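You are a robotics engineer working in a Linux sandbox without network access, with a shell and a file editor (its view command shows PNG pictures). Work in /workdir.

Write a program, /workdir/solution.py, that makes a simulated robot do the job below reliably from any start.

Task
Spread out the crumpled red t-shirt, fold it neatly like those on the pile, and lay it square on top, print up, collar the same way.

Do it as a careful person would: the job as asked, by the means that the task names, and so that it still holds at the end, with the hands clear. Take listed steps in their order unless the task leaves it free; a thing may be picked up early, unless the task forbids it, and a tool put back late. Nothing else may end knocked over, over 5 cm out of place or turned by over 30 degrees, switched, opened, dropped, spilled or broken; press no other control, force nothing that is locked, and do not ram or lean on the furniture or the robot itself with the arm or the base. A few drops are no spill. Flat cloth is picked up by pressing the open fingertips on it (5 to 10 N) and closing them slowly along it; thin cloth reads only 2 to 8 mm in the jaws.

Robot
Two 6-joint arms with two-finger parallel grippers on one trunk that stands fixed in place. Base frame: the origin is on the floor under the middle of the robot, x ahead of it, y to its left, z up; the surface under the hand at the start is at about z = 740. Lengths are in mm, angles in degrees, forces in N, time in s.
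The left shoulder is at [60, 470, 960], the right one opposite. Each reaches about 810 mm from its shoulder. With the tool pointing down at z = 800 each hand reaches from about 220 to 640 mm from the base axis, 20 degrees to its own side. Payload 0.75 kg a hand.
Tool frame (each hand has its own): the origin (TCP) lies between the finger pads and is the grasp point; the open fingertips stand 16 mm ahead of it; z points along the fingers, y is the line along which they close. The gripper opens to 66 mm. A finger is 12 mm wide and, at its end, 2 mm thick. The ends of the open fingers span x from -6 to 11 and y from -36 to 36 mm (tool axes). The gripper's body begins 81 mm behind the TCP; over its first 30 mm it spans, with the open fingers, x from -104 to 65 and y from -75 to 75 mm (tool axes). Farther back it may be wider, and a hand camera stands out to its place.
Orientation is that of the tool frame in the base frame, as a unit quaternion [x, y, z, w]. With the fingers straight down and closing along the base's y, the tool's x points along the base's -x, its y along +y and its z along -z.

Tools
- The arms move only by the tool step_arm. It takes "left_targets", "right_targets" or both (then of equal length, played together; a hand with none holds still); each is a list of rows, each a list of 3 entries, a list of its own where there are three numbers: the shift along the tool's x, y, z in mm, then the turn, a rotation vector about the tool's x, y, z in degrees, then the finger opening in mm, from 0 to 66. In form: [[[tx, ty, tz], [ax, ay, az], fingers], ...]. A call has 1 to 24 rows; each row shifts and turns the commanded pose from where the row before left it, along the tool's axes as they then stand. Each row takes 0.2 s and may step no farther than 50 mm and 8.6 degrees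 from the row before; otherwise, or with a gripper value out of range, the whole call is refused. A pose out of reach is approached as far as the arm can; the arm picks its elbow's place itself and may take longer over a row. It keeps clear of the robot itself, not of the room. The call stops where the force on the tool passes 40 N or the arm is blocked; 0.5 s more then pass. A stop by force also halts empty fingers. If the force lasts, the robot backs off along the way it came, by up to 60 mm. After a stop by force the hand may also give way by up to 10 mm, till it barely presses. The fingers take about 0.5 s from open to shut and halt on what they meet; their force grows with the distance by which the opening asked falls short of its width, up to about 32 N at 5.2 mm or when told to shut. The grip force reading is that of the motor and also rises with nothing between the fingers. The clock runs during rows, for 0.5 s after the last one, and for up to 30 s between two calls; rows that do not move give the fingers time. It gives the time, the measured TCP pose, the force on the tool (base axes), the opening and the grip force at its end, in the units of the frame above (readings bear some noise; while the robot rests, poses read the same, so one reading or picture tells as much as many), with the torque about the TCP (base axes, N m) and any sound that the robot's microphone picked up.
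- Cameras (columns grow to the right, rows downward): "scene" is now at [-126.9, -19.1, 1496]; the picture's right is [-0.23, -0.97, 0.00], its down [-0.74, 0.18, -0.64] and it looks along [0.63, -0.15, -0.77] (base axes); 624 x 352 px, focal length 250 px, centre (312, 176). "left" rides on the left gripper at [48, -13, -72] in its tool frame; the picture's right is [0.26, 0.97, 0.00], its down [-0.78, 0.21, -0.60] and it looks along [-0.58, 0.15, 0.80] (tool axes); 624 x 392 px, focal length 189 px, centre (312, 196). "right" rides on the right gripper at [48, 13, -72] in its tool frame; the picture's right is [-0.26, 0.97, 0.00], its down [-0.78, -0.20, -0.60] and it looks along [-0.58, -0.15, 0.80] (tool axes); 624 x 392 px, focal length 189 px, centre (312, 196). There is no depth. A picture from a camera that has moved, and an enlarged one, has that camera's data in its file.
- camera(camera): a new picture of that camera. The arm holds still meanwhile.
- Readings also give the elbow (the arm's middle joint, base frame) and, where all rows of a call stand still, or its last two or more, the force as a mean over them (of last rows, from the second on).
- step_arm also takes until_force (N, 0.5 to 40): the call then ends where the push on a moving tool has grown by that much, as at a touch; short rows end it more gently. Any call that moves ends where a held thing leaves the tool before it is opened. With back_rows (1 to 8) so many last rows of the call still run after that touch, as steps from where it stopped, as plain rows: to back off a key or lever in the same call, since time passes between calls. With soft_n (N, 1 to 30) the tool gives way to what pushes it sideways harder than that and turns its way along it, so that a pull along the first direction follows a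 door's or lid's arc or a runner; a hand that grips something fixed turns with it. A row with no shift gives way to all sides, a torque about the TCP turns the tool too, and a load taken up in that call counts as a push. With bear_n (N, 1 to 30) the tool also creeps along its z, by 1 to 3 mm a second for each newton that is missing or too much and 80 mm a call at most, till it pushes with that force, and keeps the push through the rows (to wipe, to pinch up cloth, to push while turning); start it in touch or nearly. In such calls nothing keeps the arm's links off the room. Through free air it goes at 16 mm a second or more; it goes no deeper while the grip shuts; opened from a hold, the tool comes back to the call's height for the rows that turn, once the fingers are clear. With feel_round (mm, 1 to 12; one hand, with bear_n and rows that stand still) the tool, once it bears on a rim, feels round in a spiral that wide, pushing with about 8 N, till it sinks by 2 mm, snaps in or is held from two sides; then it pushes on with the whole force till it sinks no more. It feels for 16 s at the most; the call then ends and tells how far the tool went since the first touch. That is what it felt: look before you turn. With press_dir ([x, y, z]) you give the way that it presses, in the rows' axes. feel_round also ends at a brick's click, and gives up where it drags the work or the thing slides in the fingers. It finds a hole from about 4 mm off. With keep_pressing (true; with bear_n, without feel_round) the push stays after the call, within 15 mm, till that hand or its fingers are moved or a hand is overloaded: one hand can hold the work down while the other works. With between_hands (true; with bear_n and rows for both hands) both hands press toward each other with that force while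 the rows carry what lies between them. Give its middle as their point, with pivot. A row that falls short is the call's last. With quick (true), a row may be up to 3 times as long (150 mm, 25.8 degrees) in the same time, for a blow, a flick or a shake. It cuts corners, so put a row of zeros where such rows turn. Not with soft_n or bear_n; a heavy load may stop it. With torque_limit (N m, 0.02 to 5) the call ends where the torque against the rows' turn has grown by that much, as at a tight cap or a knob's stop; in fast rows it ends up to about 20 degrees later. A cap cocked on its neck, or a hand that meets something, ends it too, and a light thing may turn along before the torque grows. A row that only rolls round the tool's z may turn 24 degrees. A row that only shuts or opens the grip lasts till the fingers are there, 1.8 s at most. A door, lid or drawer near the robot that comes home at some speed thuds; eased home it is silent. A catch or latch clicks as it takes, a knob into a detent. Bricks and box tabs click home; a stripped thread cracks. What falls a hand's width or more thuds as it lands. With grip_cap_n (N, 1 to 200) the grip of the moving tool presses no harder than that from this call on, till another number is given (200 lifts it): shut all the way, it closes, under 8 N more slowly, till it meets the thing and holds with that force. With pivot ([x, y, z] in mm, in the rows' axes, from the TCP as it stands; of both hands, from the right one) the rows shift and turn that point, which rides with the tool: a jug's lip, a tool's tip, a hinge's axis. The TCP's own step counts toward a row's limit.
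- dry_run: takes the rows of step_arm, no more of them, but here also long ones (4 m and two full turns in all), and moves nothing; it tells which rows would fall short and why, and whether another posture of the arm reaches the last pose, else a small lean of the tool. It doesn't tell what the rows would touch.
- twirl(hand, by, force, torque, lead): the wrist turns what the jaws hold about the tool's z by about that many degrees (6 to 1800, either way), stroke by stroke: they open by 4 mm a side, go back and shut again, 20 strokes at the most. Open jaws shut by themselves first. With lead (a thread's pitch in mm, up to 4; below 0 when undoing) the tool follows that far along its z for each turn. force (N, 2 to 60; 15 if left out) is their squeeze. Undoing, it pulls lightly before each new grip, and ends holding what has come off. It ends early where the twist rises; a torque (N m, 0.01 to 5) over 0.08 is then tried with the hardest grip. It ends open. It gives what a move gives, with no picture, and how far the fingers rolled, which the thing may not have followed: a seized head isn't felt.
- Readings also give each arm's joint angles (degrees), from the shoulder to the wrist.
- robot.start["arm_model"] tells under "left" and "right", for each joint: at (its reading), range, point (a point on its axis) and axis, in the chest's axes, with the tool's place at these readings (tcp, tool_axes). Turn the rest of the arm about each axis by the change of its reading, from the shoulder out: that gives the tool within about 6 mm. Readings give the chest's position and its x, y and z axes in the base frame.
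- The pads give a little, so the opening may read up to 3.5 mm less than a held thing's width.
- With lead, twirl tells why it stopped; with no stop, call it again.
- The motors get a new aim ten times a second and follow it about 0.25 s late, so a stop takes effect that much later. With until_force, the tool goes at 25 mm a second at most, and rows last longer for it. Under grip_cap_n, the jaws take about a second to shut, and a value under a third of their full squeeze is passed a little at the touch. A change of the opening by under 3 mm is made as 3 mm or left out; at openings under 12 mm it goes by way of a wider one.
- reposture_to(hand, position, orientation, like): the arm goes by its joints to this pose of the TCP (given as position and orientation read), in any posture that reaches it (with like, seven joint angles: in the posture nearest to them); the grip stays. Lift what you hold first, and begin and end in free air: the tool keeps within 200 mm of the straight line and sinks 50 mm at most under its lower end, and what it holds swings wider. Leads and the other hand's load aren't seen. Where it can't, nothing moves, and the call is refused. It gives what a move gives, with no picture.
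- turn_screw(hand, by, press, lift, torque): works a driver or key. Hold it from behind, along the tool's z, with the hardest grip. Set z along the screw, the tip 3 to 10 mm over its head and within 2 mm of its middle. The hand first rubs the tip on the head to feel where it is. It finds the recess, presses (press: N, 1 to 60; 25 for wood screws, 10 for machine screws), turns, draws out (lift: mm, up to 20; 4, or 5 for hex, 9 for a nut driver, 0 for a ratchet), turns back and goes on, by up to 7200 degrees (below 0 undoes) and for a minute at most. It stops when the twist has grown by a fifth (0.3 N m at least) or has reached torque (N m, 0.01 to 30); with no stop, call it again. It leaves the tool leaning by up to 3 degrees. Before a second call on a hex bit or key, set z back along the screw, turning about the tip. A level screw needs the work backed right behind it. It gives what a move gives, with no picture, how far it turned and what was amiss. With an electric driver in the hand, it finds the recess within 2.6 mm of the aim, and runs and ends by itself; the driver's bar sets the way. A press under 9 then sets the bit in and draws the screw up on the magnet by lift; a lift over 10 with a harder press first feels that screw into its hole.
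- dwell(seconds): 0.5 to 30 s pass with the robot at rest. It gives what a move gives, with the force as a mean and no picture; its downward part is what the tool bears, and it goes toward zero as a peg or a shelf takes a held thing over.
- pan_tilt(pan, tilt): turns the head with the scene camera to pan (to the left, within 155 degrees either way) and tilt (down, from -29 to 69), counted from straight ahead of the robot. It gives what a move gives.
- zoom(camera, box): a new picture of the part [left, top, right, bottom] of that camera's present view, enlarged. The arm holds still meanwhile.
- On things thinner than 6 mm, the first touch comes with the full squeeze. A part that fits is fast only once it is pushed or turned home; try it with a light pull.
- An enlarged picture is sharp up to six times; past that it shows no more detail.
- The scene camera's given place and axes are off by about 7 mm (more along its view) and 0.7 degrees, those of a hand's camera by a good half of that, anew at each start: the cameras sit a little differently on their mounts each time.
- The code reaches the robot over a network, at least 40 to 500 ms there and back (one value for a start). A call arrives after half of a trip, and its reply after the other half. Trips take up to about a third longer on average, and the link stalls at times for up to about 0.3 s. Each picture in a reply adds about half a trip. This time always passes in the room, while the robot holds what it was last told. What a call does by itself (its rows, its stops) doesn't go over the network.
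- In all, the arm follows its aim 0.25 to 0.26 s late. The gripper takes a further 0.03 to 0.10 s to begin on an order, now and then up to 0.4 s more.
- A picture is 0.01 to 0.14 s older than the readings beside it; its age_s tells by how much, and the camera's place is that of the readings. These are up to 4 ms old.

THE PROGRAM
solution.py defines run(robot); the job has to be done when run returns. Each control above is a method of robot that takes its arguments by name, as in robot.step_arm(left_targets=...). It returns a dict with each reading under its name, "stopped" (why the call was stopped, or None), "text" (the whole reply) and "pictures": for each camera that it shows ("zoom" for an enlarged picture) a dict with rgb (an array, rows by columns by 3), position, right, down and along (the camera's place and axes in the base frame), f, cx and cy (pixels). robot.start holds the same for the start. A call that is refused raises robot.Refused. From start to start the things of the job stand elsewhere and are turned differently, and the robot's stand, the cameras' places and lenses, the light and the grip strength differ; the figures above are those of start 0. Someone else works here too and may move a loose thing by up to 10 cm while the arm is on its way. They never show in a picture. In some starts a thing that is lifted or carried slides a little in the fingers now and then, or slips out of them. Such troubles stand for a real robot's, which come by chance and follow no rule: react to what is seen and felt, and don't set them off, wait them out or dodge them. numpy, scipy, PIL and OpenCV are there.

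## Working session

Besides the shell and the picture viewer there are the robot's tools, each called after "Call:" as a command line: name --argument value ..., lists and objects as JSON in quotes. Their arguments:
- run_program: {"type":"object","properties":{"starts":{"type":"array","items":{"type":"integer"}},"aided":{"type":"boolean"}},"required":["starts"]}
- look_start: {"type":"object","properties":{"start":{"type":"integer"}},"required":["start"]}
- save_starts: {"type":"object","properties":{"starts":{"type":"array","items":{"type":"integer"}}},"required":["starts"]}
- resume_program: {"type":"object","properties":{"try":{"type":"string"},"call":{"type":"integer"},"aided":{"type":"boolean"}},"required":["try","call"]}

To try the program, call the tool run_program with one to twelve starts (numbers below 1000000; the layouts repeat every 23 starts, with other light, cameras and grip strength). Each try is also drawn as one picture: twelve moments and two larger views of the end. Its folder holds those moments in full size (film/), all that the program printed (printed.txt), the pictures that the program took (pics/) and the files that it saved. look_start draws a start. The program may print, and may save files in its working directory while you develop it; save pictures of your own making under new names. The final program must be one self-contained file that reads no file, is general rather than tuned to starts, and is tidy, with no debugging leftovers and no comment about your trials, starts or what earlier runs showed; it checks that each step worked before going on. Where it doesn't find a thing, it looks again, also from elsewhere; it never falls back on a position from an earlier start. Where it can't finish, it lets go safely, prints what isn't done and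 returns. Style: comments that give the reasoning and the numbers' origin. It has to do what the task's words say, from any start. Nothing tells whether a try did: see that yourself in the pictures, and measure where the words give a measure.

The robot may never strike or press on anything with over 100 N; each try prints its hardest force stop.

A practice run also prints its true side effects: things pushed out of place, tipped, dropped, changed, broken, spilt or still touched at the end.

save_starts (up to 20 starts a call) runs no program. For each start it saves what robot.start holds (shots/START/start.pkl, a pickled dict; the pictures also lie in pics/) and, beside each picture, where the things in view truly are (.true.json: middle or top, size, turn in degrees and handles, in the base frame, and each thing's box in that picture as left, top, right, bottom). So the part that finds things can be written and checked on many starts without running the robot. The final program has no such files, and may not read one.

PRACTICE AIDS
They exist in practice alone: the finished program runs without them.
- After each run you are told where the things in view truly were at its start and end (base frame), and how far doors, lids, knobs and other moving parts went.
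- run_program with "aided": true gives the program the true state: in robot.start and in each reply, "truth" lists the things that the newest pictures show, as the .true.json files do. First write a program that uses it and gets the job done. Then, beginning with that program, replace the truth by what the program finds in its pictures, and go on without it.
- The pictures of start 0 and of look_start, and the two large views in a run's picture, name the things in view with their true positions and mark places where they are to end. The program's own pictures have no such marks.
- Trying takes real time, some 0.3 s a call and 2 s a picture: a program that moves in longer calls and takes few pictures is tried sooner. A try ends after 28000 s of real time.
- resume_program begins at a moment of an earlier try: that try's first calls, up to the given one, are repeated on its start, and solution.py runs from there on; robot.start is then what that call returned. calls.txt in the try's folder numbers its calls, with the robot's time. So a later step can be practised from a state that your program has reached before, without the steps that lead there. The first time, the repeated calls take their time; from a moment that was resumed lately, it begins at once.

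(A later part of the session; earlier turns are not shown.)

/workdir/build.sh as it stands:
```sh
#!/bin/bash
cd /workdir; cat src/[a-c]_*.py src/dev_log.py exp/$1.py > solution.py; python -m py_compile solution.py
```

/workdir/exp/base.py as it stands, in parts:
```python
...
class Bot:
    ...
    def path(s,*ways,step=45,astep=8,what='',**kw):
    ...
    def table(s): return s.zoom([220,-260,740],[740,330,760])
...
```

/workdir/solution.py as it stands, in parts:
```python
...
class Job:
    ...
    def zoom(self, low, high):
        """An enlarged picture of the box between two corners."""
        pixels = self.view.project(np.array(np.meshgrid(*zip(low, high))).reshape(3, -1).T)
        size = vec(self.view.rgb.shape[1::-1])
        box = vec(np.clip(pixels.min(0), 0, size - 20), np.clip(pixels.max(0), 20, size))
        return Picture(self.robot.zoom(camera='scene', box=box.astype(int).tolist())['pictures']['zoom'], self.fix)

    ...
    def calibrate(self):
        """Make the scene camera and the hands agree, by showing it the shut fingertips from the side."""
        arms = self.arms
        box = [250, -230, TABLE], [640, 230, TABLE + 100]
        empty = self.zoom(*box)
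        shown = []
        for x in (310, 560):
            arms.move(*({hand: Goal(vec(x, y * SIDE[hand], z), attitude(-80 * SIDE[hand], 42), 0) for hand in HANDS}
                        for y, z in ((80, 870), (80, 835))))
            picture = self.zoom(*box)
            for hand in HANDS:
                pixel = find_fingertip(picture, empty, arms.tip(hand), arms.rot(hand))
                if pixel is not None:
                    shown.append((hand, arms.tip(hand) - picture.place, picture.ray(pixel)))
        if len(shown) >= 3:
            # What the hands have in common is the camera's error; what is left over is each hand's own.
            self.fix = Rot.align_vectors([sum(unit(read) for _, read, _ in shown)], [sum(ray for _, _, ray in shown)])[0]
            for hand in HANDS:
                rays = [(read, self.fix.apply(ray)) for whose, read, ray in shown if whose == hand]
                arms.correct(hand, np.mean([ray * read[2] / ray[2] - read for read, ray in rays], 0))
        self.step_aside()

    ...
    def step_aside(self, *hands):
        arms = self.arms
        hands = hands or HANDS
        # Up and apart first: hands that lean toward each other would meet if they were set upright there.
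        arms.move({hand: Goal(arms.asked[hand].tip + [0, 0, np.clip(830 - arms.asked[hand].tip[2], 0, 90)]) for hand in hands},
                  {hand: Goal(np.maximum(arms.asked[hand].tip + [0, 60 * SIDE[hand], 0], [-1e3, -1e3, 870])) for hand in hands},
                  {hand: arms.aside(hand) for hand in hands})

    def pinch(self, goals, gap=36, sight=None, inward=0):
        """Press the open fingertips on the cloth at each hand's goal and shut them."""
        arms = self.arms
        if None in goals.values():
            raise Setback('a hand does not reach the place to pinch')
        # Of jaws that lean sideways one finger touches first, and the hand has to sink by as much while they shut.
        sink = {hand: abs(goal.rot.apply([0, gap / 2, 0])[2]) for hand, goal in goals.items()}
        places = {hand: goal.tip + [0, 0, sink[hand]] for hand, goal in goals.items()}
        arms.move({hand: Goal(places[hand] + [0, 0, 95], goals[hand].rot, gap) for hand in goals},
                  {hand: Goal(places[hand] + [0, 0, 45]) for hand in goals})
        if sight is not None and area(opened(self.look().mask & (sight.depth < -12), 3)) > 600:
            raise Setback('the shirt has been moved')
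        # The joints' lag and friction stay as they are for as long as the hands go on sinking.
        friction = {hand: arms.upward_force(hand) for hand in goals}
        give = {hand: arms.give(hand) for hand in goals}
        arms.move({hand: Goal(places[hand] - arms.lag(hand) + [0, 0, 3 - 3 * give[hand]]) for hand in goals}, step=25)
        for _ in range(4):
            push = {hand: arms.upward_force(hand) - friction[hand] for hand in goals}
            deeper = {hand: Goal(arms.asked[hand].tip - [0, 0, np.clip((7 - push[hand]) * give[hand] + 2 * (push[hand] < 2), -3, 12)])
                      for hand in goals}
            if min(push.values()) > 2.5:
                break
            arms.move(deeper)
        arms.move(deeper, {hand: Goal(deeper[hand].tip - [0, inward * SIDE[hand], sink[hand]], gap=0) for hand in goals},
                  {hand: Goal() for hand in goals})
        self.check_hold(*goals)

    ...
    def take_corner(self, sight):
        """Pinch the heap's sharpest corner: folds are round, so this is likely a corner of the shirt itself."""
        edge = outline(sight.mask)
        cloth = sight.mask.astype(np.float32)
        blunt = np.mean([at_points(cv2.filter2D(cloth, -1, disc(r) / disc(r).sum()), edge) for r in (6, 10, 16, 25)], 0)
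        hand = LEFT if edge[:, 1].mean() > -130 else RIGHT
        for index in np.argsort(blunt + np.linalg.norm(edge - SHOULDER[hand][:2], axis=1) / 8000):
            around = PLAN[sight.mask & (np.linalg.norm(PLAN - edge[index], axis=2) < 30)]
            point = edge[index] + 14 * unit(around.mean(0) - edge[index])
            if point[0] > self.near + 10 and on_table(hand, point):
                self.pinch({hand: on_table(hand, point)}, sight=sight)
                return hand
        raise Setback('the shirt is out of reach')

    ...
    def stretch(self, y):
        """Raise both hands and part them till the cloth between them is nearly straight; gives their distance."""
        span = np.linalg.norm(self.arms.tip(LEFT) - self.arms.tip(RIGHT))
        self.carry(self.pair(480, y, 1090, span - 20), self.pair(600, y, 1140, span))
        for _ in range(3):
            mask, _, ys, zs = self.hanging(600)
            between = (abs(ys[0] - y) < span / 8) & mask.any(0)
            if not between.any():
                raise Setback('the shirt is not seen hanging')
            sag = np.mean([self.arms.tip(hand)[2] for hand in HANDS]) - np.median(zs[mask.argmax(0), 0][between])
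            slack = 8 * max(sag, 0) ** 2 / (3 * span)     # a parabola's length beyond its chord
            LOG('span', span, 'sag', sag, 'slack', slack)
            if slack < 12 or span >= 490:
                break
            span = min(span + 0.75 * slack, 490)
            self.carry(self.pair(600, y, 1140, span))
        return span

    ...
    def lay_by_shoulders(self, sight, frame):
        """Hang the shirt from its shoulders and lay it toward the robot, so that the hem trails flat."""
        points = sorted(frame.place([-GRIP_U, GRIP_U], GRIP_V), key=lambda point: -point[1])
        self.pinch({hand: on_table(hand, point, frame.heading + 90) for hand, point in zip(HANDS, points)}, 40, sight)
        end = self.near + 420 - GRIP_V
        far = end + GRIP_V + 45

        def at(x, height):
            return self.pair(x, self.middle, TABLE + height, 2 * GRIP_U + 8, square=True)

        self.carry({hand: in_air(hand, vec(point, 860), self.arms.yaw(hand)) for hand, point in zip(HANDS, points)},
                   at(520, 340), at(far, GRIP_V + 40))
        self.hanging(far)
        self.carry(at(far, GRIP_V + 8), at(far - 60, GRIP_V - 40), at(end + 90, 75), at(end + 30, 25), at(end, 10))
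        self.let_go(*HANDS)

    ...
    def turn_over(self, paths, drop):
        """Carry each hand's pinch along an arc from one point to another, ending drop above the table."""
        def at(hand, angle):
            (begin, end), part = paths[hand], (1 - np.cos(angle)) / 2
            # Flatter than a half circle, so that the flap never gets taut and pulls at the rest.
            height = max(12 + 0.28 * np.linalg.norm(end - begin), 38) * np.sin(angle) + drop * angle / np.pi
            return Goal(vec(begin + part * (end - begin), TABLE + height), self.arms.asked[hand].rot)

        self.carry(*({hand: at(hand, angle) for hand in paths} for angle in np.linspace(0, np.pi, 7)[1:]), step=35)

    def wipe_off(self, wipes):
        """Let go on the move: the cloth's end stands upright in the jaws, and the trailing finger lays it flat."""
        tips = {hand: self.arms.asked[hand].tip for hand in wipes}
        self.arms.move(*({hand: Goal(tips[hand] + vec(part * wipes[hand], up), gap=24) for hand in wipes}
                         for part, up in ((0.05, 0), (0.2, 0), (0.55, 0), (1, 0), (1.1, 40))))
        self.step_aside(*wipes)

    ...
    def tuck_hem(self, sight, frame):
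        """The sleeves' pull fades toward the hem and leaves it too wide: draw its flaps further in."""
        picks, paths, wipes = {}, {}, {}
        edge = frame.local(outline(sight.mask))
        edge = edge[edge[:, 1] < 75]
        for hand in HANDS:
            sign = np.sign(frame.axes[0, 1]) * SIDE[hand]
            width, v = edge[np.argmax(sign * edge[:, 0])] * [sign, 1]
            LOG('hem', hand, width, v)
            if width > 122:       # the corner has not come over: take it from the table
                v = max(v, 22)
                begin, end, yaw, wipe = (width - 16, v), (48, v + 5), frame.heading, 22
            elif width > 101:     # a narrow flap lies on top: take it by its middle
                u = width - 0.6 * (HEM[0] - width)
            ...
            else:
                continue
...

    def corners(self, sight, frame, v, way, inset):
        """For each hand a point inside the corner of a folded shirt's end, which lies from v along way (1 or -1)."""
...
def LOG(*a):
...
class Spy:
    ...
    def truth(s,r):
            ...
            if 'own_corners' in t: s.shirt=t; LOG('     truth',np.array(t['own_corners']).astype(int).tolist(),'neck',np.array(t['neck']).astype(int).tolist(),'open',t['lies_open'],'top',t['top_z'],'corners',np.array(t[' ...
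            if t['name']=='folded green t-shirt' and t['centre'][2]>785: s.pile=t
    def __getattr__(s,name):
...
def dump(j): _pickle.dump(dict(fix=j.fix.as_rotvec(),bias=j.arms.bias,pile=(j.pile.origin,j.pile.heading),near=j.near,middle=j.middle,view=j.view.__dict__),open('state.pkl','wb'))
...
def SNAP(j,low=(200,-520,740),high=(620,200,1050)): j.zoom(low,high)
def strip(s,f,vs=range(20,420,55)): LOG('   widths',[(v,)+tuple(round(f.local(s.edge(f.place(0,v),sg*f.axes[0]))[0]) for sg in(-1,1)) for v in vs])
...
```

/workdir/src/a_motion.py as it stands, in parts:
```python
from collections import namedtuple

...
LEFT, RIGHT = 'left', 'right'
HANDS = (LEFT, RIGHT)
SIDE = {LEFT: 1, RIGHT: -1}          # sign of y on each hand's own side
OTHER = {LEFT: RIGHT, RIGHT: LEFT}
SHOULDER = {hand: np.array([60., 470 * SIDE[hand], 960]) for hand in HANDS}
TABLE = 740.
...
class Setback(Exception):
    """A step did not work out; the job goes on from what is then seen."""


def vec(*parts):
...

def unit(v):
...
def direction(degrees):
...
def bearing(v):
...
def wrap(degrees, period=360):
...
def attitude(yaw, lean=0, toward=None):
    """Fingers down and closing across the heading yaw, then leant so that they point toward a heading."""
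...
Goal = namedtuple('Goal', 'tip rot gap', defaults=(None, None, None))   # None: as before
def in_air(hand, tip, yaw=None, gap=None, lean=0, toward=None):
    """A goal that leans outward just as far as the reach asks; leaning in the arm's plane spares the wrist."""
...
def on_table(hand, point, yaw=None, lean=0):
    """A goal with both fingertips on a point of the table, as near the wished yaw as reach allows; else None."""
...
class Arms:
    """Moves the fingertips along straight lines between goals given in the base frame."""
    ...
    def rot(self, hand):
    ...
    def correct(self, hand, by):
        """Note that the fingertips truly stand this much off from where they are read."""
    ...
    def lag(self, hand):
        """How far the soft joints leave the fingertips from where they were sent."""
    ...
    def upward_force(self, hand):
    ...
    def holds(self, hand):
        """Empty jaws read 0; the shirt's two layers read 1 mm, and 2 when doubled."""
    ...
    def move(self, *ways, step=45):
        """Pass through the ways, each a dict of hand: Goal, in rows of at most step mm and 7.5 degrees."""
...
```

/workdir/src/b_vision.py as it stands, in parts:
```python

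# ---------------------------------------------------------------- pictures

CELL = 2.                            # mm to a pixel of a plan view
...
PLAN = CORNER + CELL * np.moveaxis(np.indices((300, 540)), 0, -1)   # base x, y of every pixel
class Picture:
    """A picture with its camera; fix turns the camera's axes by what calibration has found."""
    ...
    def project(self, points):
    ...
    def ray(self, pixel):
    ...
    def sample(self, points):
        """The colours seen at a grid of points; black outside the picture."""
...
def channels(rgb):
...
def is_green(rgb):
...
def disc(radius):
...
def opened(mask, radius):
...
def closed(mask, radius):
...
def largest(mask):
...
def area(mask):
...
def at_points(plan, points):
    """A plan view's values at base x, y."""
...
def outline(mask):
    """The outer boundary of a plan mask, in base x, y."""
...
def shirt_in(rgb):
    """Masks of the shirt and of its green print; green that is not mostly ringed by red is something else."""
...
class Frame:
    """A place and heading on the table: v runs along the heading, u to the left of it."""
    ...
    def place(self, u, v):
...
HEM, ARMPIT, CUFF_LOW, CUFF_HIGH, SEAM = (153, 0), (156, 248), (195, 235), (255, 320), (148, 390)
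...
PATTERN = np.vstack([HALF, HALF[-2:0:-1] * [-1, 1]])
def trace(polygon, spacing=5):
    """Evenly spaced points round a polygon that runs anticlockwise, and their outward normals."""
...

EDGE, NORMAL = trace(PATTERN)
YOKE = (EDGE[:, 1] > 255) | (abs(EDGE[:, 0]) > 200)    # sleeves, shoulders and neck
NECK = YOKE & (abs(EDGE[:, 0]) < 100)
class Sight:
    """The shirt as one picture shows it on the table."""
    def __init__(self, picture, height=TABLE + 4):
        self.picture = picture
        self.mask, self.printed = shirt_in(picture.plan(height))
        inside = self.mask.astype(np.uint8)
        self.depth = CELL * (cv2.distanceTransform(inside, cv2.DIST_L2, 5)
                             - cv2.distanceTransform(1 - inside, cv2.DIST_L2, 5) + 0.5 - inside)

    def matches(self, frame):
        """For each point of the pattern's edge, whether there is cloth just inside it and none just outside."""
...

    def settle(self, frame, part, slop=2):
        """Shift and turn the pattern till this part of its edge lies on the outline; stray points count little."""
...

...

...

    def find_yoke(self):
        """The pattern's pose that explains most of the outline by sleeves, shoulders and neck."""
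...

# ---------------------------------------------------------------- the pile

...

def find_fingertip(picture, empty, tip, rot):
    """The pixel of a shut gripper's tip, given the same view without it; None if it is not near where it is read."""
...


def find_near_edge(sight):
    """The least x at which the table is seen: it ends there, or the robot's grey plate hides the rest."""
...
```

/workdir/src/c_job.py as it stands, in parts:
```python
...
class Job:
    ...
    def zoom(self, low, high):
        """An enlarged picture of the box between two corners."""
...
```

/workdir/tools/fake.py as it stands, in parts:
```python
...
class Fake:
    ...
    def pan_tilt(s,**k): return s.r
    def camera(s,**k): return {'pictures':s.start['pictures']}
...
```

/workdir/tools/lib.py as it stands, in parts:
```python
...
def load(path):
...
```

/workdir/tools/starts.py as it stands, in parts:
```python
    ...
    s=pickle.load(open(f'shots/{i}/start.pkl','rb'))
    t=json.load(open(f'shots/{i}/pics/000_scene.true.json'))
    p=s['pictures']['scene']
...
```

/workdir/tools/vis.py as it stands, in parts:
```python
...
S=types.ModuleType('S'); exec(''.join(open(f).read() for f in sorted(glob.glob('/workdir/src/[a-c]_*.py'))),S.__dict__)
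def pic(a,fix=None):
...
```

View /workdir/view/a.png

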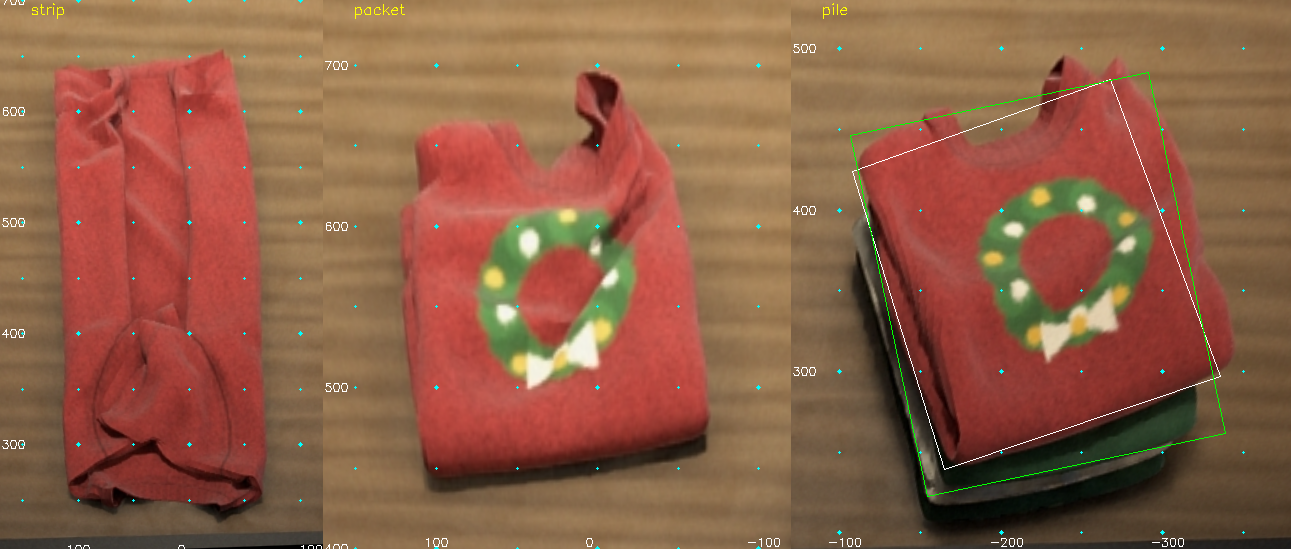

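View /workdir/runs/031_start0/film.png

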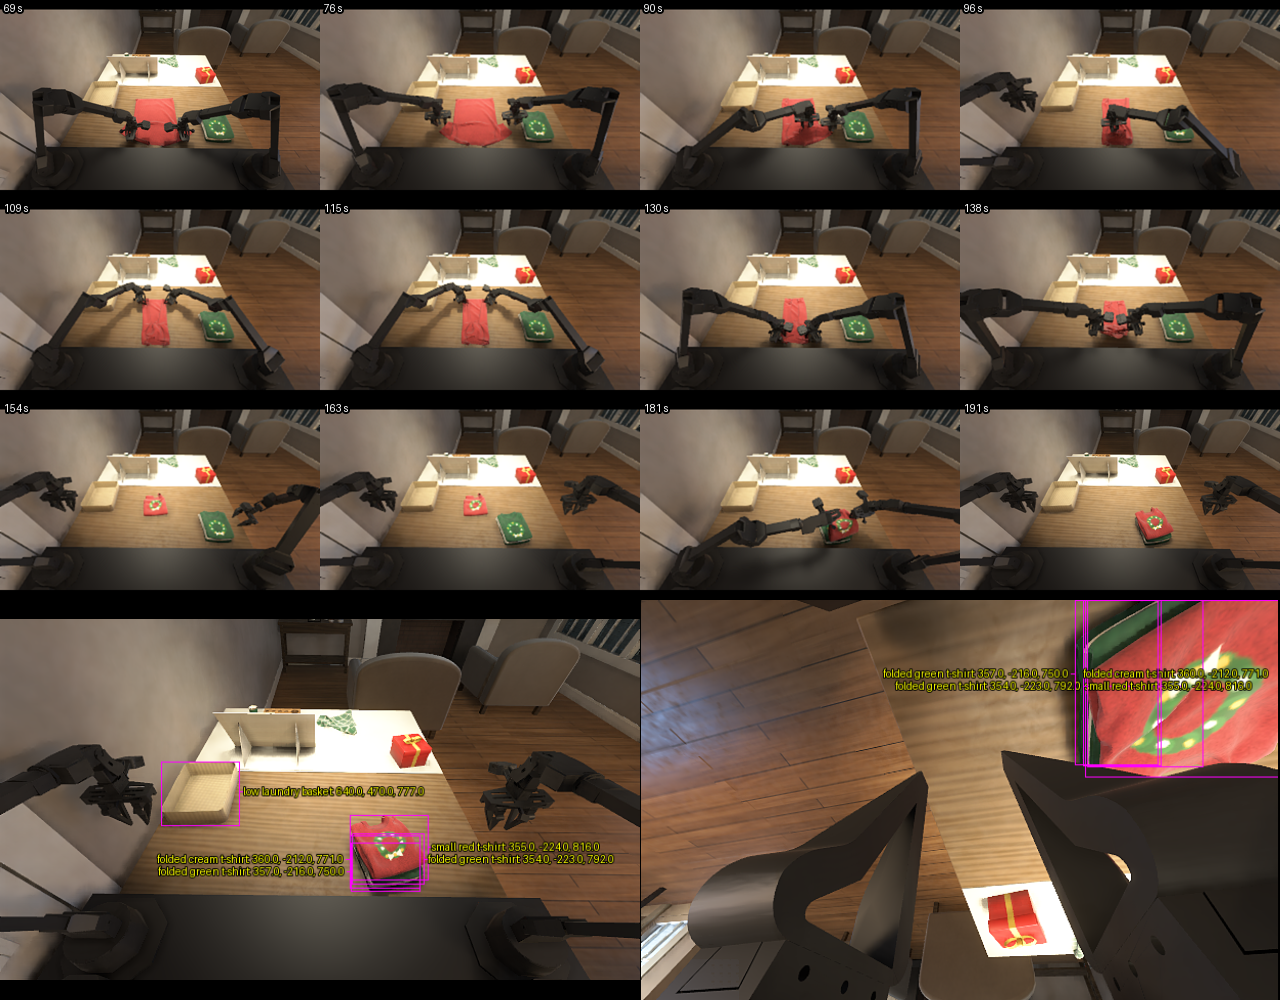

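```bash
cd /workdir; cp src/c_job.py exp/c_job_031.py
ls runs/014_start4/pics runs/014_start0/pics runs/017_start0/pics runs/013_start9/pics runs/013_start21/pics | grep png | tr '\n' ' '; python - <<'E'
import sys; sys.path.insert(0,'/workdir/tools')
from vis import *
for r in ('014_start0','014_start4','017_start0','013_start9','013_start21','013_start4','013_start0'):
    for f in sorted(glob.glob(f'runs/{r}/pics/*zoom.png')):
        a=r+':'+os.path.basename(f)[:3]
        try:
            g=S.Sight(pic(a))
            if S.area(g.mask)<30000: continue
            fr=g.find_yoke(); m=g.matches(fr)
            print(a,fr.origin.round(),round(fr.heading),'yoke %.2f neck %.2f all %.2f'%(m[S.YOKE].mean(),m[S.NECK].mean(),m.mean()),'print',S.area(g.printed),'area',S.area(g.mask))
        except Exception as e: print(a,'err',e)
print(cv2.contourArea(S.PATTERN.astype(np.float32)))
E
```

```text
000_left.png 000_right.png 000_scene.png 003_scene.png 004_zoom.png 005_zoom.png 007_zoom.png 011_zoom.png 014_zoom.png 018_zoom.png 021_zoom.png 025_zoom.png 028_zoom.png 000_left.png 000_right.png 000_scene.png 003_scene.png 004_zoom.png 005_zoom.png 007_zoom.png 011_zoom.png 014_zoom.png 018_zoom.png 021_zoom.png 025_zoom.png 028_zoom.png 000_left.png 000_right.png 000_scene.png 002_scene.png 004_zoom.png 007_zoom.png 009_zoom.png 012_zoom.png 013_zoom.png 014_zoom.png 016_zoom.png 023_zoom.png 030_zoom.png 032_zoom.png 034_zoom.png 040_zoom.png 043_zoom.png 048_zoom.png 050_zoom.png 054_zoom.png 000_left.png 000_right.png 000_scene.png 002_scene.png 004_zoom.png 007_zoom.png 009_zoom.png 012_zoom.png 013_zoom.png 014_zoom.png 016_zoom.png 023_zoom.png 029_zoom.png 031_zoom.png 036_zoom.png 039_zoom.png 042_zoom.png 047_left.png 048_right.png 051_zoom.png 053_zoom.png 057_zoom.png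 014_start0:004 [724.  -5.] -171 yoke 0.34 neck 0.55 all 0.18 print 0.0 area 50052.0
014_start0:007 [ 323. -277.] 52 yoke 0.32 neck 0.45 all 0.15 print 0.0 area 42332.0
014_start0:009 [724.  -6.] -171 yoke 0.34 neck 0.55 all 0.18 print 0.0 area 50120.0
014_start0:013 [724.  -7.] -171 yoke 0.34 neck 0.55 all 0.18 print 0.0 area 50176.0
014_start0:014 [724.  -8.] -171 yoke 0.34 neck 0.55 all 0.18 print 0.0 area 50180.0
014_start0:016 [724. -10.] -172 yoke 0.34 neck 0.55 all 0.18 print 0.0 area 50160.0
014_start0:023 [652. 328.] -135 yoke 0.26 neck 0.85 all 0.14 print 0.0 area 73968.0
014_start0:030 [1061.  186.] -153 yoke 0.47 neck 0.78 all 0.21 print 0.0 area 37924.0
014_start0:032 [1055.  186.] -153 yoke 0.51 neck 0.90 all 0.23 print 0.0 area 39556.0
014_start0:034 [1059.  184.] -153 yoke 0.47 neck 0.90 all 0.22 print 0.0 area 39008.0
014_start0:040 [117. 149.] -34 yoke 0.71 neck 1.00 all 0.33 print 0.0 area 82416.0
014_start0:043 [117. 150.] -34 yoke 0.73 neck 1.00 all 0.35 print 0.0 area 82348.0
014_start0:048 [1107.   35.] 175 yoke 0.22 neck 0.68 all 0.23 print 0.0 area 32412.0
014_start0:050 [458. 305.] -65 yoke 0.45 neck 0.45 all 0.20 print 0.0 area 80880.0
014_start0:054 [663.  37.] -178 yoke 0.32 neck 0.88 all 0.24 print 0.0 area 114972.0
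014_start4:004 [394. 503.] -85 yoke 0.25 neck 0.78 all 0.11 print 0.0 area 50928.0
014_start4:009 [397. 503.] -86 yoke 0.25 neck 0.78 all 0.11 print 0.0 area 50896.0
014_start4:013 [394. 503.] -85 yoke 0.24 neck 0.78 all 0.11 print 0.0 area 51276.0
014_start4:014 [395. 503.] -85 yoke 0.24 neck 0.78 all 0.11 print 0.0 area 51268.0
014_start4:016 [397. 503.] -85 yoke 0.25 neck 0.78 all 0.11 print 0.0 area 51284.0
014_start4:023 [718. -80.] 136 yoke 0.40 neck 0.28 all 0.18 print 0.0 area 59068.0
014_start4:036 [50. 44.] 9 yoke 0.60 neck 0.57 all 0.27 print 0.0 area 68428.0
014_start4:039 [50. 43.] 9 yoke 0.60 neck 0.57 all 0.27 print 0.0 area 68400.0
017_start0:042 [117. 149.] -34 yoke 0.71 neck 1.00 all 0.34 print 0.0 area 82352.0
017_start0:053 [ 628. -214.] 128 yoke 0.46 neck 0.30 all 0.24 print 0.0 area 100060.0
017_start0:057 [652.  21.] -177 yoke 0.73 neck 0.65 all 0.44 print 0.0 area 142148.0
013_start9:004 [741.  63.] -167 yoke 0.31 neck 0.40 all 0.16 print 0.0 area 50996.0
013_start9:007 [ 379. -246.] 59 yoke 0.32 neck 0.42 all 0.15 print 0.0 area 46336.0
013_start9:011 [215. 343.] -53 yoke 0.24 neck 0.72 all 0.11 print 0.0 area 51132.0
013_start9:014 [741.  61.] -167 yoke 0.32 neck 0.42 all 0.16 print 0.0 area 51064.0
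013_start9:018 [741.  17.] 172 yoke 0.24 neck 0.78 all 0.11 print 0.0 area 32980.0
013_start9:021 [200. 332.] -51 yoke 0.25 neck 0.70 all 0.11 print 0.0 area 48572.0
013_start9:025 [221. 346.] -54 yoke 0.23 neck 0.68 all 0.10 print 0.0 area 51016.0
013_start9:028 [741.  23.] 171 yoke 0.23 neck 0.68 all 0.10 print 0.0 area 50980.0
013_start21:004 [ 122. -269.] 48 yoke 0.27 neck 0.55 all 0.12 print 0.0 area 50852.0
013_start21:007 [652. -92.] -172 yoke 0.32 neck 0.50 all 0.17 print 0.0 area 50920.0
013_start21:011 [ 650. -101.] 173 yoke 0.23 neck 0.68 all 0.10 print 0.0 area 50928.0
013_start21:014 [650. -97.] 174 yoke 0.23 neck 0.70 all 0.10 print 0.0 area 50912.0
013_start21:018 [ 652. -120.] 171 yoke 0.23 neck 0.75 all 0.10 print 0.0 area 51832.0
013_start21:021 [652. -92.] -172 yoke 0.30 neck 0.45 all 0.16 print 0.0 area 51092.0
013_start21:025 [650. -90.] 175 yoke 0.23 neck 0.70 all 0.10 print 0.0 area 50884.0
013_start21:028 [652. -91.] -172 yoke 0.30 neck 0.42 all 0.16 print 0.0 area 50916.0
013_start4:004 [398. 502.] -85 yoke 0.25 neck 0.80 all 0.11 print 0.0 area 51948.0
013_start4:011 [398. 502.] -85 yoke 0.25 neck 0.80 all 0.11 print 0.0 area 51868.0
013_start4:014 [403. 502.] -85 yoke 0.25 neck 0.80 all 0.11 print 0.0 area 51908.0
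013_start4:021 [361. 502.] -81 yoke 0.33 neck 0.75 all 0.15 print 0.0 area 47816.0
013_start4:025 [398. 502.] -85 yoke 0.25 neck 0.80 all 0.11 print 0.0 area 51884.0
013_start4:028 [397. 502.] -85 yoke 0.25 neck 0.80 all 0.11 print 0.0 area 51880.0
013_start0:004 [727.   4.] -172 yoke 0.33 neck 0.45 all 0.17 print 0.0 area 50756.0
013_start0:007 [225. 331.] -59 yoke 0.25 neck 0.72 all 0.11 print 0.0 area 47536.0
013_start0:011 [724. -28.] 169 yoke 0.23 neck 0.72 all 0.10 print 0.0 area 50884.0
013_start0:014 [ 193. -165.] 47 yoke 0.28 neck 0.55 all 0.13 print 0.0 area 50868.0
013_start0:018 [293. 350.] -73 yoke 0.25 neck 0.55 all 0.11 print 0.0 area 40532.0
013_start0:021 [ 192. -165.] 47 yoke 0.32 neck 0.70 all 0.14 print 0.0 area 50016.0
013_start0:025 [724. -29.] 168 yoke 0.23 neck 0.72 all 0.10 print 0.0 area 50780.0
013_start0:028 [727.   4.] -172 yoke 0.32 neck 0.42 all 0.16 print 0.0 area 50832.0
145614.0<string>:340: RuntimeWarning: overflow encountered in multiply
```

```bash
cd /workdir; cat > src/a_doc.py <<'E'
"""Spread out the red t-shirt, fold it like those on the pile and lay it square on top.

1. The heap is hung from a corner and from the end that then trails, and laid out by this diagonal.
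   That leaves neck and shoulders flat.
2. Hung from its shoulders, the shirt is laid out print down, with its collar toward the robot.
3. The sleeves are folded in and take the sides with them; the sides are drawn further in at the hem.
4. The shoulders are brought over the hem, which turns the print up and the collar away from the robot.
5. The packet keeps its shape only when carried by both sides, and the left hand does not reach the pile.
   So the pile is slid nearer, gets the packet, and is slid back to its place.

Every step begins with a look that checks the step before. Lengths are in mm and angles in degrees,
in the robot's base frame.
"""
E
python - <<'E'
s=open('/workdir/src/b_vision.py').read()
a=s.index('# ---------------------------------------------------------------- the pile'); b=s.index('def find_fingertip')
s=s[:a]+'''# ---------------------------------------------------------------- folded shirts

PILE_TOP = TABLE + 62                # three folded shirts of about 21 mm
PILE_SIZE = vec(175, 215)            # of its top face, across and along; the rounded edges add 7 all round
NEAT_SIZE = PILE_SIZE + 14


def fit_box(mask, rough, straight=2):
    """Frame and size of the rectangle that a folded shirt fills, with a heading near a rough one.

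    The heading is taken from so many of its sides, in the order right, left, near.
    """
    edge = outline(mask)

    def sides(heading):
        """Per side, the offsets of the outline's points along its middle part."""
        local = Frame(edge.mean(0), heading).local(edge)
        central = abs(local) < 0.36 * np.ptp(local, axis=0)
        return [local[central[:, 1 - axis] & (sign * local[:, axis] > 0), axis] for axis in (0, 1) for sign in (-1, 1)]

    heading = min(rough + np.arange(-15, 15.1, 0.5), key=lambda each: sum(side.var() for side in sides(each)[:straight]))
    right, left, near, far = sides(heading)
    # The collar's notch dents one short side, so those two are taken nearly at their outermost.
    low, high = vec(np.median(right), np.percentile(near, 25)), vec(np.median(left), np.percentile(far, 75))
    return Frame(Frame(edge.mean(0), heading).place(*(low + high) / 2), heading), high - low


def sticks_out(mask, frame, size):
    """How far a mask passes the right, left and near side of a rectangle; at the far side stands the collar."""
    u, v = frame.local(outline(mask)).T
    return max(abs(u).max() - size[0] / 2, -v.min() - size[1] / 2)


def find_pile(picture):
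    """The frame at the middle of the pile's top shirt, heading for its collar; None if it is not in full view."""
    plan = picture.plan(PILE_TOP - 8)     # the outline seen is that of the rounded edge, a little under the top
    top = largest(opened(ndimage.binary_fill_holes(closed(largest(opened(is_green(plan), 2)), 1)), 6))
    if not 0.75 < area(top) / PILE_SIZE.prod() < 1.25:
        return None
    extent, angle = cv2.minAreaRect(outline(top).astype(np.float32))[1:]
    pile, size = fit_box(top, angle + (90 if extent[1] > extent[0] else 0))
    if abs(size - PILE_SIZE).max() > 22:
        return None
    # The print's pale dots and bow lie toward the fold, away from the collar.
    red = channels(plan)[0]
    pale = top & (red > 1.6 * np.median(red[top])) & (ndimage.distance_transform_edt(top) > 6)
    if pale.any() and pile.local(PLAN[pale])[:, 1].mean() > 0:
        return Frame(pile.origin, pile.heading + 180)
    return pile


# ---------------------------------------------------------------- the robot and the table in pictures

'''+s[b:]
s=s.replace('''        self.picture = picture
        self.mask, self.printed = shirt_in(picture.plan(height))
''','''        self.picture = picture
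        plan = picture.plan(height)
        self.mask, self.printed = shirt_in(plan)
        self.cut_off = (ndimage.binary_dilation(self.mask, iterations=2) & ~plan.any(2)).any()
''')
s=s.replace('''    def settle(self''','''    def sides(self, frame, vs):
        """The outline's left and right points, each as the median of those at these distances along a frame."""
        return np.array([np.median([self.edge(frame.place(0, v), sign * frame.axes[0]) for v in vs], 0) for sign in (1, -1)])

    def inward(self, point):
        """The way from a point toward the cloth around it."""
        around = PLAN[self.mask & (np.linalg.norm(PLAN - point, axis=2) < 30)]
        return unit(around.mean(0) - point + 1e-6) if len(around) else vec(0, 0)

    def settle(self''')
s=s.replace('''EDGE, NORMAL = trace(PATTERN)''','''FLAT_AREA = cv2.contourArea(PATTERN.astype(np.float32))
EDGE, NORMAL = trace(PATTERN)''')
open('/workdir/src/b_vision.py','w').write(s)
m=open('/workdir/src/a_motion.py').read()
m=m.replace('''    """A step did not work out; the job goes on from what is then seen."""
''','''    """A step did not work out; it is tried again from what is then seen."""


class Spoilt(Setback):
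    """The shirt does not lie as this step needs it, and has to be spread out anew."""
''')
open('/workdir/src/a_motion.py','w').write(m)
E
cat > src/c_job.py <<'E'


# ---------------------------------------------------------------- looking and handling

WORK_BOX = [220, -270, TABLE], [740, 380, TABLE + 20]
PILE_BOX = [190, -560, TABLE], [640, -110, PILE_TOP + 30]
WHOLE_BOX = [190, -560, TABLE], [790, 520, PILE_TOP]


class Worker:
    """The robot's eye and hands, and what it can do with cloth."""

    def __init__(self, robot):
        self.robot, self.arms = robot, Arms(robot)
        self.fix = Rot.identity()
        self.view = None

    def turn_head(self, pan=0, tilt=45):
        self.robot.pan_tilt(pan=pan, tilt=tilt)
        self.view = Picture(self.robot.camera(camera='scene')['pictures']['scene'])

    def zoom(self, low, high):
        """An enlarged picture of the box between two corners."""
        pixels = self.view.project(np.array(np.meshgrid(*zip(low, high))).reshape(3, -1).T)
        size = vec(self.view.rgb.shape[1::-1])
        box = vec(np.clip(pixels.min(0), 0, size - 20), np.clip(pixels.max(0), 20, size))
        return Picture(self.robot.zoom(camera='scene', box=box.astype(int).tolist())['pictures']['zoom'], self.fix)

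    def search(self, what, find, box):
        """What find makes of a picture of the box; failing that, of the whole table with the head turned about."""
        found = find(self.zoom(*box))
        if found is None:
            for pan, tilt in ((0, 45), (-25, 52), (25, 52), (0, 62)):
                self.turn_head(pan, tilt)
                found = find(self.zoom(*WHOLE_BOX))
                if found is not None:
                    break
            self.turn_head()
        if found is None:
            raise Setback('%s is not in sight' % what)
        return found

    def find_shirt(self, height=TABLE + 4, box=WORK_BOX):
        def find(picture):
            sight = Sight(picture, height)
            return sight if area(sight.mask) > 0.1 * FLAT_AREA and not sight.cut_off else None

        return self.search('the red shirt', find, box)

    def glance(self, height=TABLE + 4):
        """As much of the shirt as shows past the hands."""
        sight = Sight(self.zoom(*WORK_BOX), height)
        if not sight.mask.any():
            raise Setback('the red shirt is hidden')
        return sight

    def calibrate(self):
        """Make the scene camera and the hands agree, by showing it the shut fingertips from the side."""
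        arms = self.arms
        box = [250, -230, TABLE], [640, 230, TABLE + 100]
        empty = self.zoom(*box)
        shown = []
        for x in (310, 560, 400, 480):
            arms.move(*({hand: Goal(vec(x, 80 * SIDE[hand], z), attitude(-80 * SIDE[hand], 42), 0) for hand in HANDS}
                        for z in (870, 835)))
            picture = self.zoom(*box)
            for hand in HANDS:
                pixel = find_fingertip(picture, empty, arms.tip(hand), arms.rot(hand))
                if pixel is not None:
                    shown.append((hand, arms.tip(hand) - picture.place, picture.ray(pixel)))
            if all(sum(whose == hand for whose, _, _ in shown) >= 2 for hand in HANDS):
                break
        if {whose for whose, _, _ in shown} == set(HANDS):
            # What the hands have in common is the camera's error; what is left over is each hand's own.
            self.fix = Rot.align_vectors([sum(unit(read) for _, read, _ in shown)], [sum(ray for _, _, ray in shown)])[0]
            for hand in HANDS:
                rays = [(read, self.fix.apply(ray)) for whose, read, ray in shown if whose == hand]
                arms.correct(hand, np.mean([ray * read[2] / ray[2] - read for read, ray in rays], 0))
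        LOG('calibrated', len(shown), self.fix.as_rotvec(degrees=True).round(2), {h: b.round() for h, b in arms.bias.items()})  #DEV
        self.step_aside()

    def step_aside(self, *hands):
        """Up and apart first: hands that lean toward each other would meet if they were set upright there."""
        tips = {hand: self.arms.asked[hand].tip for hand in hands or HANDS}
        self.arms.move({hand: Goal(tip + [0, 0, np.clip(830 - tip[2], 0, 90)]) for hand, tip in tips.items()},
                       {hand: Goal(vec(tip[0], tip[1] + 60 * SIDE[hand], max(tip[2], 890))) for hand, tip in tips.items()},
                       {hand: self.arms.aside(hand) for hand in tips})

    def pinch(self, goals, sight, gap=36, inward=0):
        """Pinch the cloth at each hand's goal; a hand that comes up empty tries again further into the cloth."""
        arms = self.arms
        if any(goal is None for goal in goals.values()):
            raise Spoilt('a hand does not reach the place to pinch')
        for attempt in range(3):
            arms.move({hand: Goal(goal.tip + [0, 0, 100], goal.rot, gap) for hand, goal in goals.items()},
                      {hand: Goal(goal.tip + [0, 0, 45 + (gap > 60) * 15]) for hand, goal in goals.items()})
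            if attempt == 0 and area(opened(self.glance().mask & (sight.depth < -14), 3)) > 900:
                raise Setback('the shirt has been moved')
            self.press_and_shut(goals, gap, inward)
            goals = {hand: goal._replace(tip=goal.tip + vec(8 * sight.inward(goal.tip[:2]), 0))
                     for hand, goal in goals.items() if not arms.holds(hand)}
            if not goals:
                return
        raise Setback('the fingers get no hold of the cloth')

    def press_and_shut(self, goals, gap, inward):
        """Press the open fingertips down with about 7 N and shut them, moving inward by so much meanwhile."""
        arms = self.arms
        # Of jaws that lean sideways one finger touches first, and the hand has to sink by as much while they shut.
        sink = {hand: abs(goal.rot.apply([0, gap / 2, 0])[2]) for hand, goal in goals.items()}
        # The joints' lag and friction stay as they are for as long as the hands go on sinking.
        friction = {hand: arms.upward_force(hand) for hand in goals}
        give = {hand: arms.give(hand) for hand in goals}
        arms.move({hand: Goal(goal.tip - arms.lag(hand) + [0, 0, sink[hand] + 3 - 3 * give[hand]]) for hand, goal in goals.items()},
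                  step=25)
        for _ in range(4):
            push = {hand: arms.upward_force(hand) - friction[hand] for hand in goals}
            deeper = {hand: arms.asked[hand].tip - [0, 0, np.clip((7 - push[hand]) * give[hand] + 2 * (push[hand] < 2), -3, 12)]
                      for hand in goals}
            if min(push.values()) > 2.5:
                break
            arms.move({hand: Goal(tip) for hand, tip in deeper.items()})
        wait = {hand: Goal() for hand in goals}
        arms.move({hand: Goal(tip) for hand, tip in deeper.items()},
                  {hand: Goal(tip - [0, inward * SIDE[hand], sink[hand] + 1], gap=0) for hand, tip in deeper.items()}, wait, wait)

    def carry(self, *ways, step=45):
        self.arms.move(*ways, step=step)
        for hand in ways[-1]:
            if not self.arms.holds(hand):
                raise Setback('the cloth has slipped from the %s hand' % hand)

    def steer(self, *ways, step=35):
        """Carry through the ways one by one, each time allowing for the lag that the one before ended with."""
        for way in ways:
            self.carry({hand: goal._replace(tip=goal.tip - np.clip(self.arms.lag(hand), -25, 25)) for hand, goal in way.items()},
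                       step=step)

    def turn_over(self, paths, drop):
        """Carry each hand's pinch along an arc from one point to another, ending drop above the table."""
        def at(hand, angle):
            (begin, end), part = paths[hand], (1 - np.cos(angle)) / 2
            # Flatter than a half circle, so that the flap never gets taut and pulls at the rest.
            height = max(12 + 0.28 * np.linalg.norm(end - begin), 38) * np.sin(angle) + drop * angle / np.pi
            return Goal(vec(begin + part * (end - begin), TABLE + height), self.arms.asked[hand].rot)

        self.carry(*({hand: at(hand, angle) for hand in paths} for angle in np.linspace(0, np.pi, 7)[1:]), step=35)

    def let_go(self, *hands):
        self.arms.move({hand: Goal(gap=30) for hand in hands})
        self.step_aside(*hands)

    def wipe_off(self, wipes):
        """Let go on the move: the cloth's end stands upright in the jaws, and the trailing finger lays it flat."""
        tips = {hand: self.arms.asked[hand].tip for hand in wipes}
        self.arms.move(*({hand: Goal(tips[hand] + vec(part * wipes[hand], up), gap=24) for hand in wipes}
                         for part, up in ((0.05, 0), (0.2, 0), (0.55, 0), (1, 0), (1.1, 40))))
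        self.step_aside(*wipes)


def pair(x, y, z, span, square=False):
    """Both hands abreast in the air, span apart; if square, closing along x and leaning straight ahead."""
    def goal(hand, ahead):
        tip = [ahead, y + SIDE[hand] * span / 2, z]
        return in_air(hand, tip, -90 * SIDE[hand], toward=0) if square else in_air(hand, tip)

    reached = min(goal(hand, x).tip[0] for hand in HANDS)
    return {hand: goal(hand, reached) for hand in HANDS}


def facing(frame, span, v, z, yaw):
    """Both hands side by side over a frame that heads away from the robot, each turned by yaw toward the other."""
    return {hand: in_air(hand, vec(frame.place(SIDE[hand] * span / 2, v), z), frame.heading - yaw * SIDE[hand],
                         lean=22, toward=frame.heading - 0.8 * yaw * SIDE[hand]) for hand in HANDS}


def astride(frame, span, v, z):
    """Both hands at the sides of such a frame, closing across it; leaning apart keeps their 150 mm rails clear."""
    return {hand: Goal(vec(frame.place(SIDE[hand] * span / 2, v), z), attitude(frame.heading, lean, frame.heading - 40 * SIDE[hand]))
            for hand, lean in ((LEFT, 32), (RIGHT, 26))}


# ---------------------------------------------------------------- the job

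GRIP_U, GRIP_V = 148, 372            # where the shoulders are pinched: at the seams, 18 mm inside their edge
FOLD = 86                            # the side folds' distance from the middle line; they end up some 5 mm wider
ROOM = PILE_SIZE[0] / 2 + 12 + CUFF_HIGH[0]     # from the pile's middle to that of a spread shirt beside it


class Job(Worker):
    def __init__(self, robot):
        super().__init__(robot)
        self.home = self.pile = None     # the pile's frame where it belongs, and where it was last seen
        self.near = self.middle = 0      # where the table begins in x, and the y along which the work is done
        self.line = None                 # the shirt's frame: from the middle of its hem toward the robot
        self.length = 0                  # of the shirt with its sides folded in
        self.laid = False                # whether the shirt has been put on the pile
        self.restarts = 0

    def demand(self, met, what):
        """Begin anew if the shirt is not as it should be; after two new beginnings, make the best of it."""
        LOG('demand', what, met)  #DEV
        if not met and self.restarts < 2:
            raise Spoilt(what)

    def prepare(self):
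        self.turn_head()
        self.step_aside()
        self.calibrate()
        self.near = find_near_edge(self.find_shirt())
        self.home = self.look_at_pile()
        LOG('pile', self.pile.origin, self.pile.heading, 'near', self.near); dump(self)  #DEV

    # ------------------------------------------------------------ the pile

    def look_at_pile(self):
        if self.laid:
            self.pile = fit_box(self.find_shirt(PILE_TOP + 14, PILE_BOX).mask, self.pile.heading, 3)[0]
        else:
            self.pile = self.search('the pile', find_pile, PILE_BOX)
        LOG('pile at', self.pile.origin.round(), round(self.pile.heading))  #DEV
        return self.pile

    def move_pile(self, goal, slack):
        """Slide the pile sideways till it is within slack of a frame: both open fingers push low on its bottom shirt."""
        arms, short = self.arms, 0
        for attempt in range(3):
            pile = self.pile
            miss = pile.local(goal.origin)[0]
            if abs(miss) < slack and abs(wrap(goal.heading - pile.heading)) < 20:
                return
            sign = np.sign(miss)
            short = np.clip(miss, -25, 25) + short if attempt and miss * short >= 0 else 0

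            def at(frame, clear, z):
                point = frame.place(-sign * (NEAT_SIZE[0] / 2 + clear), 0)
                return {RIGHT: Goal(vec(point, z), attitude(frame.heading + 90 * sign, 35), 66)}

            arms.move(at(pile, 35, 900), at(pile, 35, TABLE + 32))
            z = TABLE + 9 - arms.lag(RIGHT)[2]
            end = Frame(goal.place(short, 0), goal.heading)
            # The arm sinks by the joints' friction once it moves sideways, so it is sent a little higher.
            arms.move(at(pile, 35, z), at(pile, 7, z + 6), at(end, 0, z + 8), at(end, 0, z + 8), at(end, 30, z + 16), step=16)
            arms.move(at(end, 42, 900), {RIGHT: arms.aside(RIGHT)})
            self.look_at_pile()

    def make_room(self):
        """Both arms reach best at y = 0, so the pile has to stand a sleeve's length to the right of that."""
        self.look_at_pile()
        if self.pile.origin[1] > 12 - ROOM:
            self.move_pile(Frame([self.home.origin[0], min(self.home.origin[1], -ROOM)], self.home.heading), 12)
        self.middle = max(self.pile.origin[1] + ROOM, 0)

    # ------------------------------------------------------------ spreading out

    def spread_out(self):
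        """Work on the shirt till it lies flat and print down, with its collar toward the robot."""
        self.make_room()
        lays = 0
        for _ in range(7):
            sight = self.find_shirt()
            frame = sight.find_yoke()
            fits = sight.matches(frame)
            # Heaps fit a third of the yoke's outline by chance, a flat yoke two thirds of it.
            laid_out = abs(wrap(frame.heading - 180)) < 20 and area(sight.mask) > 0.7 * FLAT_AREA
            yoke_shows = fits[NECK].mean() > 0.45 and (fits[YOKE].mean() > 0.52 or laid_out)
            LOG('spread', frame.origin.round(), round(frame.heading), 'yoke', fits[YOKE].mean().round(2), 'neck', fits[NECK].mean().round(2), 'area', area(sight.mask) / FLAT_AREA, 'print', area(sight.printed))  #DEV
            if laid_out and area(sight.printed) > 2000:
                # Print up. Taken by its right sleeve with the left hand, it comes out the other way round.
                self.shake_out(sight, LEFT, self.nearest_reached(LEFT, sight, frame.place(*CUFF_HIGH)))
                lays = 0
            elif laid_out and self.lies_flat(sight, frame, lenient=lays >= 2):
                return
            elif yoke_shows and lays < 3 and all(self.shoulder_goals(frame).values()):
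                self.lay_by_shoulders(sight, frame)
                lays += 1
            else:
                self.shake_out(sight, *self.sharpest_corner(sight))
                lays = 0
        raise Setback('the shirt does not come to lie flat')

    def lies_flat(self, sight, frame, lenient=True):
        """Whether the shirt shows nearly all of its area and both sleeves; notes its middle line."""
        frame = sight.settle(frame, np.ones(len(EDGE), bool), slop=10)
        neck = sight.settle(frame, YOKE & (abs(EDGE[:, 0]) < 170), slop=4).place(0, 418)
        low = sight.sides(frame, (40, 70, 100)).mean(0)
        self.line = Frame(sight.edge(low, unit(low - neck)), bearing(neck - low))
        u, v = self.line.local(outline(sight.mask)).T
        LOG('line', self.line.origin.round(), round(self.line.heading, 1), 'u', u.min().round(), u.max().round(), 'v', v.max().round())  #DEV
        return (area(sight.mask) > (0.84 if lenient else 0.9) * FLAT_AREA and min(u.max(), -u.min()) > (205 if lenient else 222)
                and v.max() > 385 and abs(self.line.place(0, 200)[1] - self.middle) < 50)

    def nearest_reached(self, hand, sight, point):
        """The point just inside the shirt's outline that is nearest to this one, of those that the hand reaches."""
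        edge = outline(sight.mask)
        for each in edge[np.argsort(np.linalg.norm(edge - point, axis=1))][::4]:
            if on_table(hand, each):
                return each + 14 * sight.inward(each)
        raise Setback('the shirt is out of reach')

    def sharpest_corner(self, sight):
        """A hand and the point for it to pinch: folds are round, so a sharp corner is likely the shirt's own."""
        edge = outline(sight.mask)
        cloth = sight.mask.astype(np.float32)
        blunt = np.mean([at_points(cv2.filter2D(cloth, -1, disc(r) / disc(r).sum()), edge) for r in (6, 10, 16, 25)], 0)
        # The pile hides the table for 60 mm behind it, and the fingers need room beside it.
        free = (abs(self.pile.local(edge) - [0, 25]) > NEAT_SIZE / 2 + [35, 60]).any(1) & (edge[:, 0] > self.near)
        for hand in HANDS if edge[:, 1].mean() > -130 else HANDS[::-1]:
            for index in np.argsort(blunt + np.linalg.norm(edge - SHOULDER[hand][:2], axis=1) / 8000)[:len(edge) // 2]:
                point = edge[index] + 14 * sight.inward(edge[index])
                if free[index] and on_table(hand, point):
                    return hand, point
        raise Setback('the shirt is out of reach')

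    def shake_out(self, sight, hand, point):
        """Lay the shirt out by the diagonal that begins at this point."""
        self.pinch({hand: on_table(hand, point)}, sight)
        side, other = SIDE[hand], OTHER[hand]
        x, y = max(365, self.near + 110), -45 if hand == LEFT else 90
        # The diagonal is 520 long: at 560 over the table all hangs free. Lowered sideways, the lowest end trails.
        self.carry({hand: in_air(hand, vec(point, TABLE + 150))}, {hand: in_air(hand, [x, y, TABLE + 560])})
        self.carry({hand: in_air(hand, [x, y + 50 * side, TABLE + 530])}, {hand: in_air(hand, [x, y + 220 * side, TABLE + 370])})
        sight = self.glance()
        edge = outline(sight.mask)
        edge = edge[np.linalg.norm(edge - edge[np.argmin(edge[:, 1] * side)], axis=1) < 160]
        # Of that end the far side is taken, which the camera sees without the hanging part in the way.
        outward = direction(-50 * side)
        self.pinch({other: on_table(other, edge[np.argmax(edge @ outward)] - 14 * outward)}, sight)
        x, y = self.near + 60, self.middle + 30
        span = self.stretch(y)
        self.carry(pair(x + 270, y, 1080, span), pair(x + 40, y, 825, span), pair(x, y, 765, span))
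        self.let_go(*HANDS)

    def stretch(self, y):
        """Raise both hands and part them till the cloth between them is nearly straight; gives their distance."""
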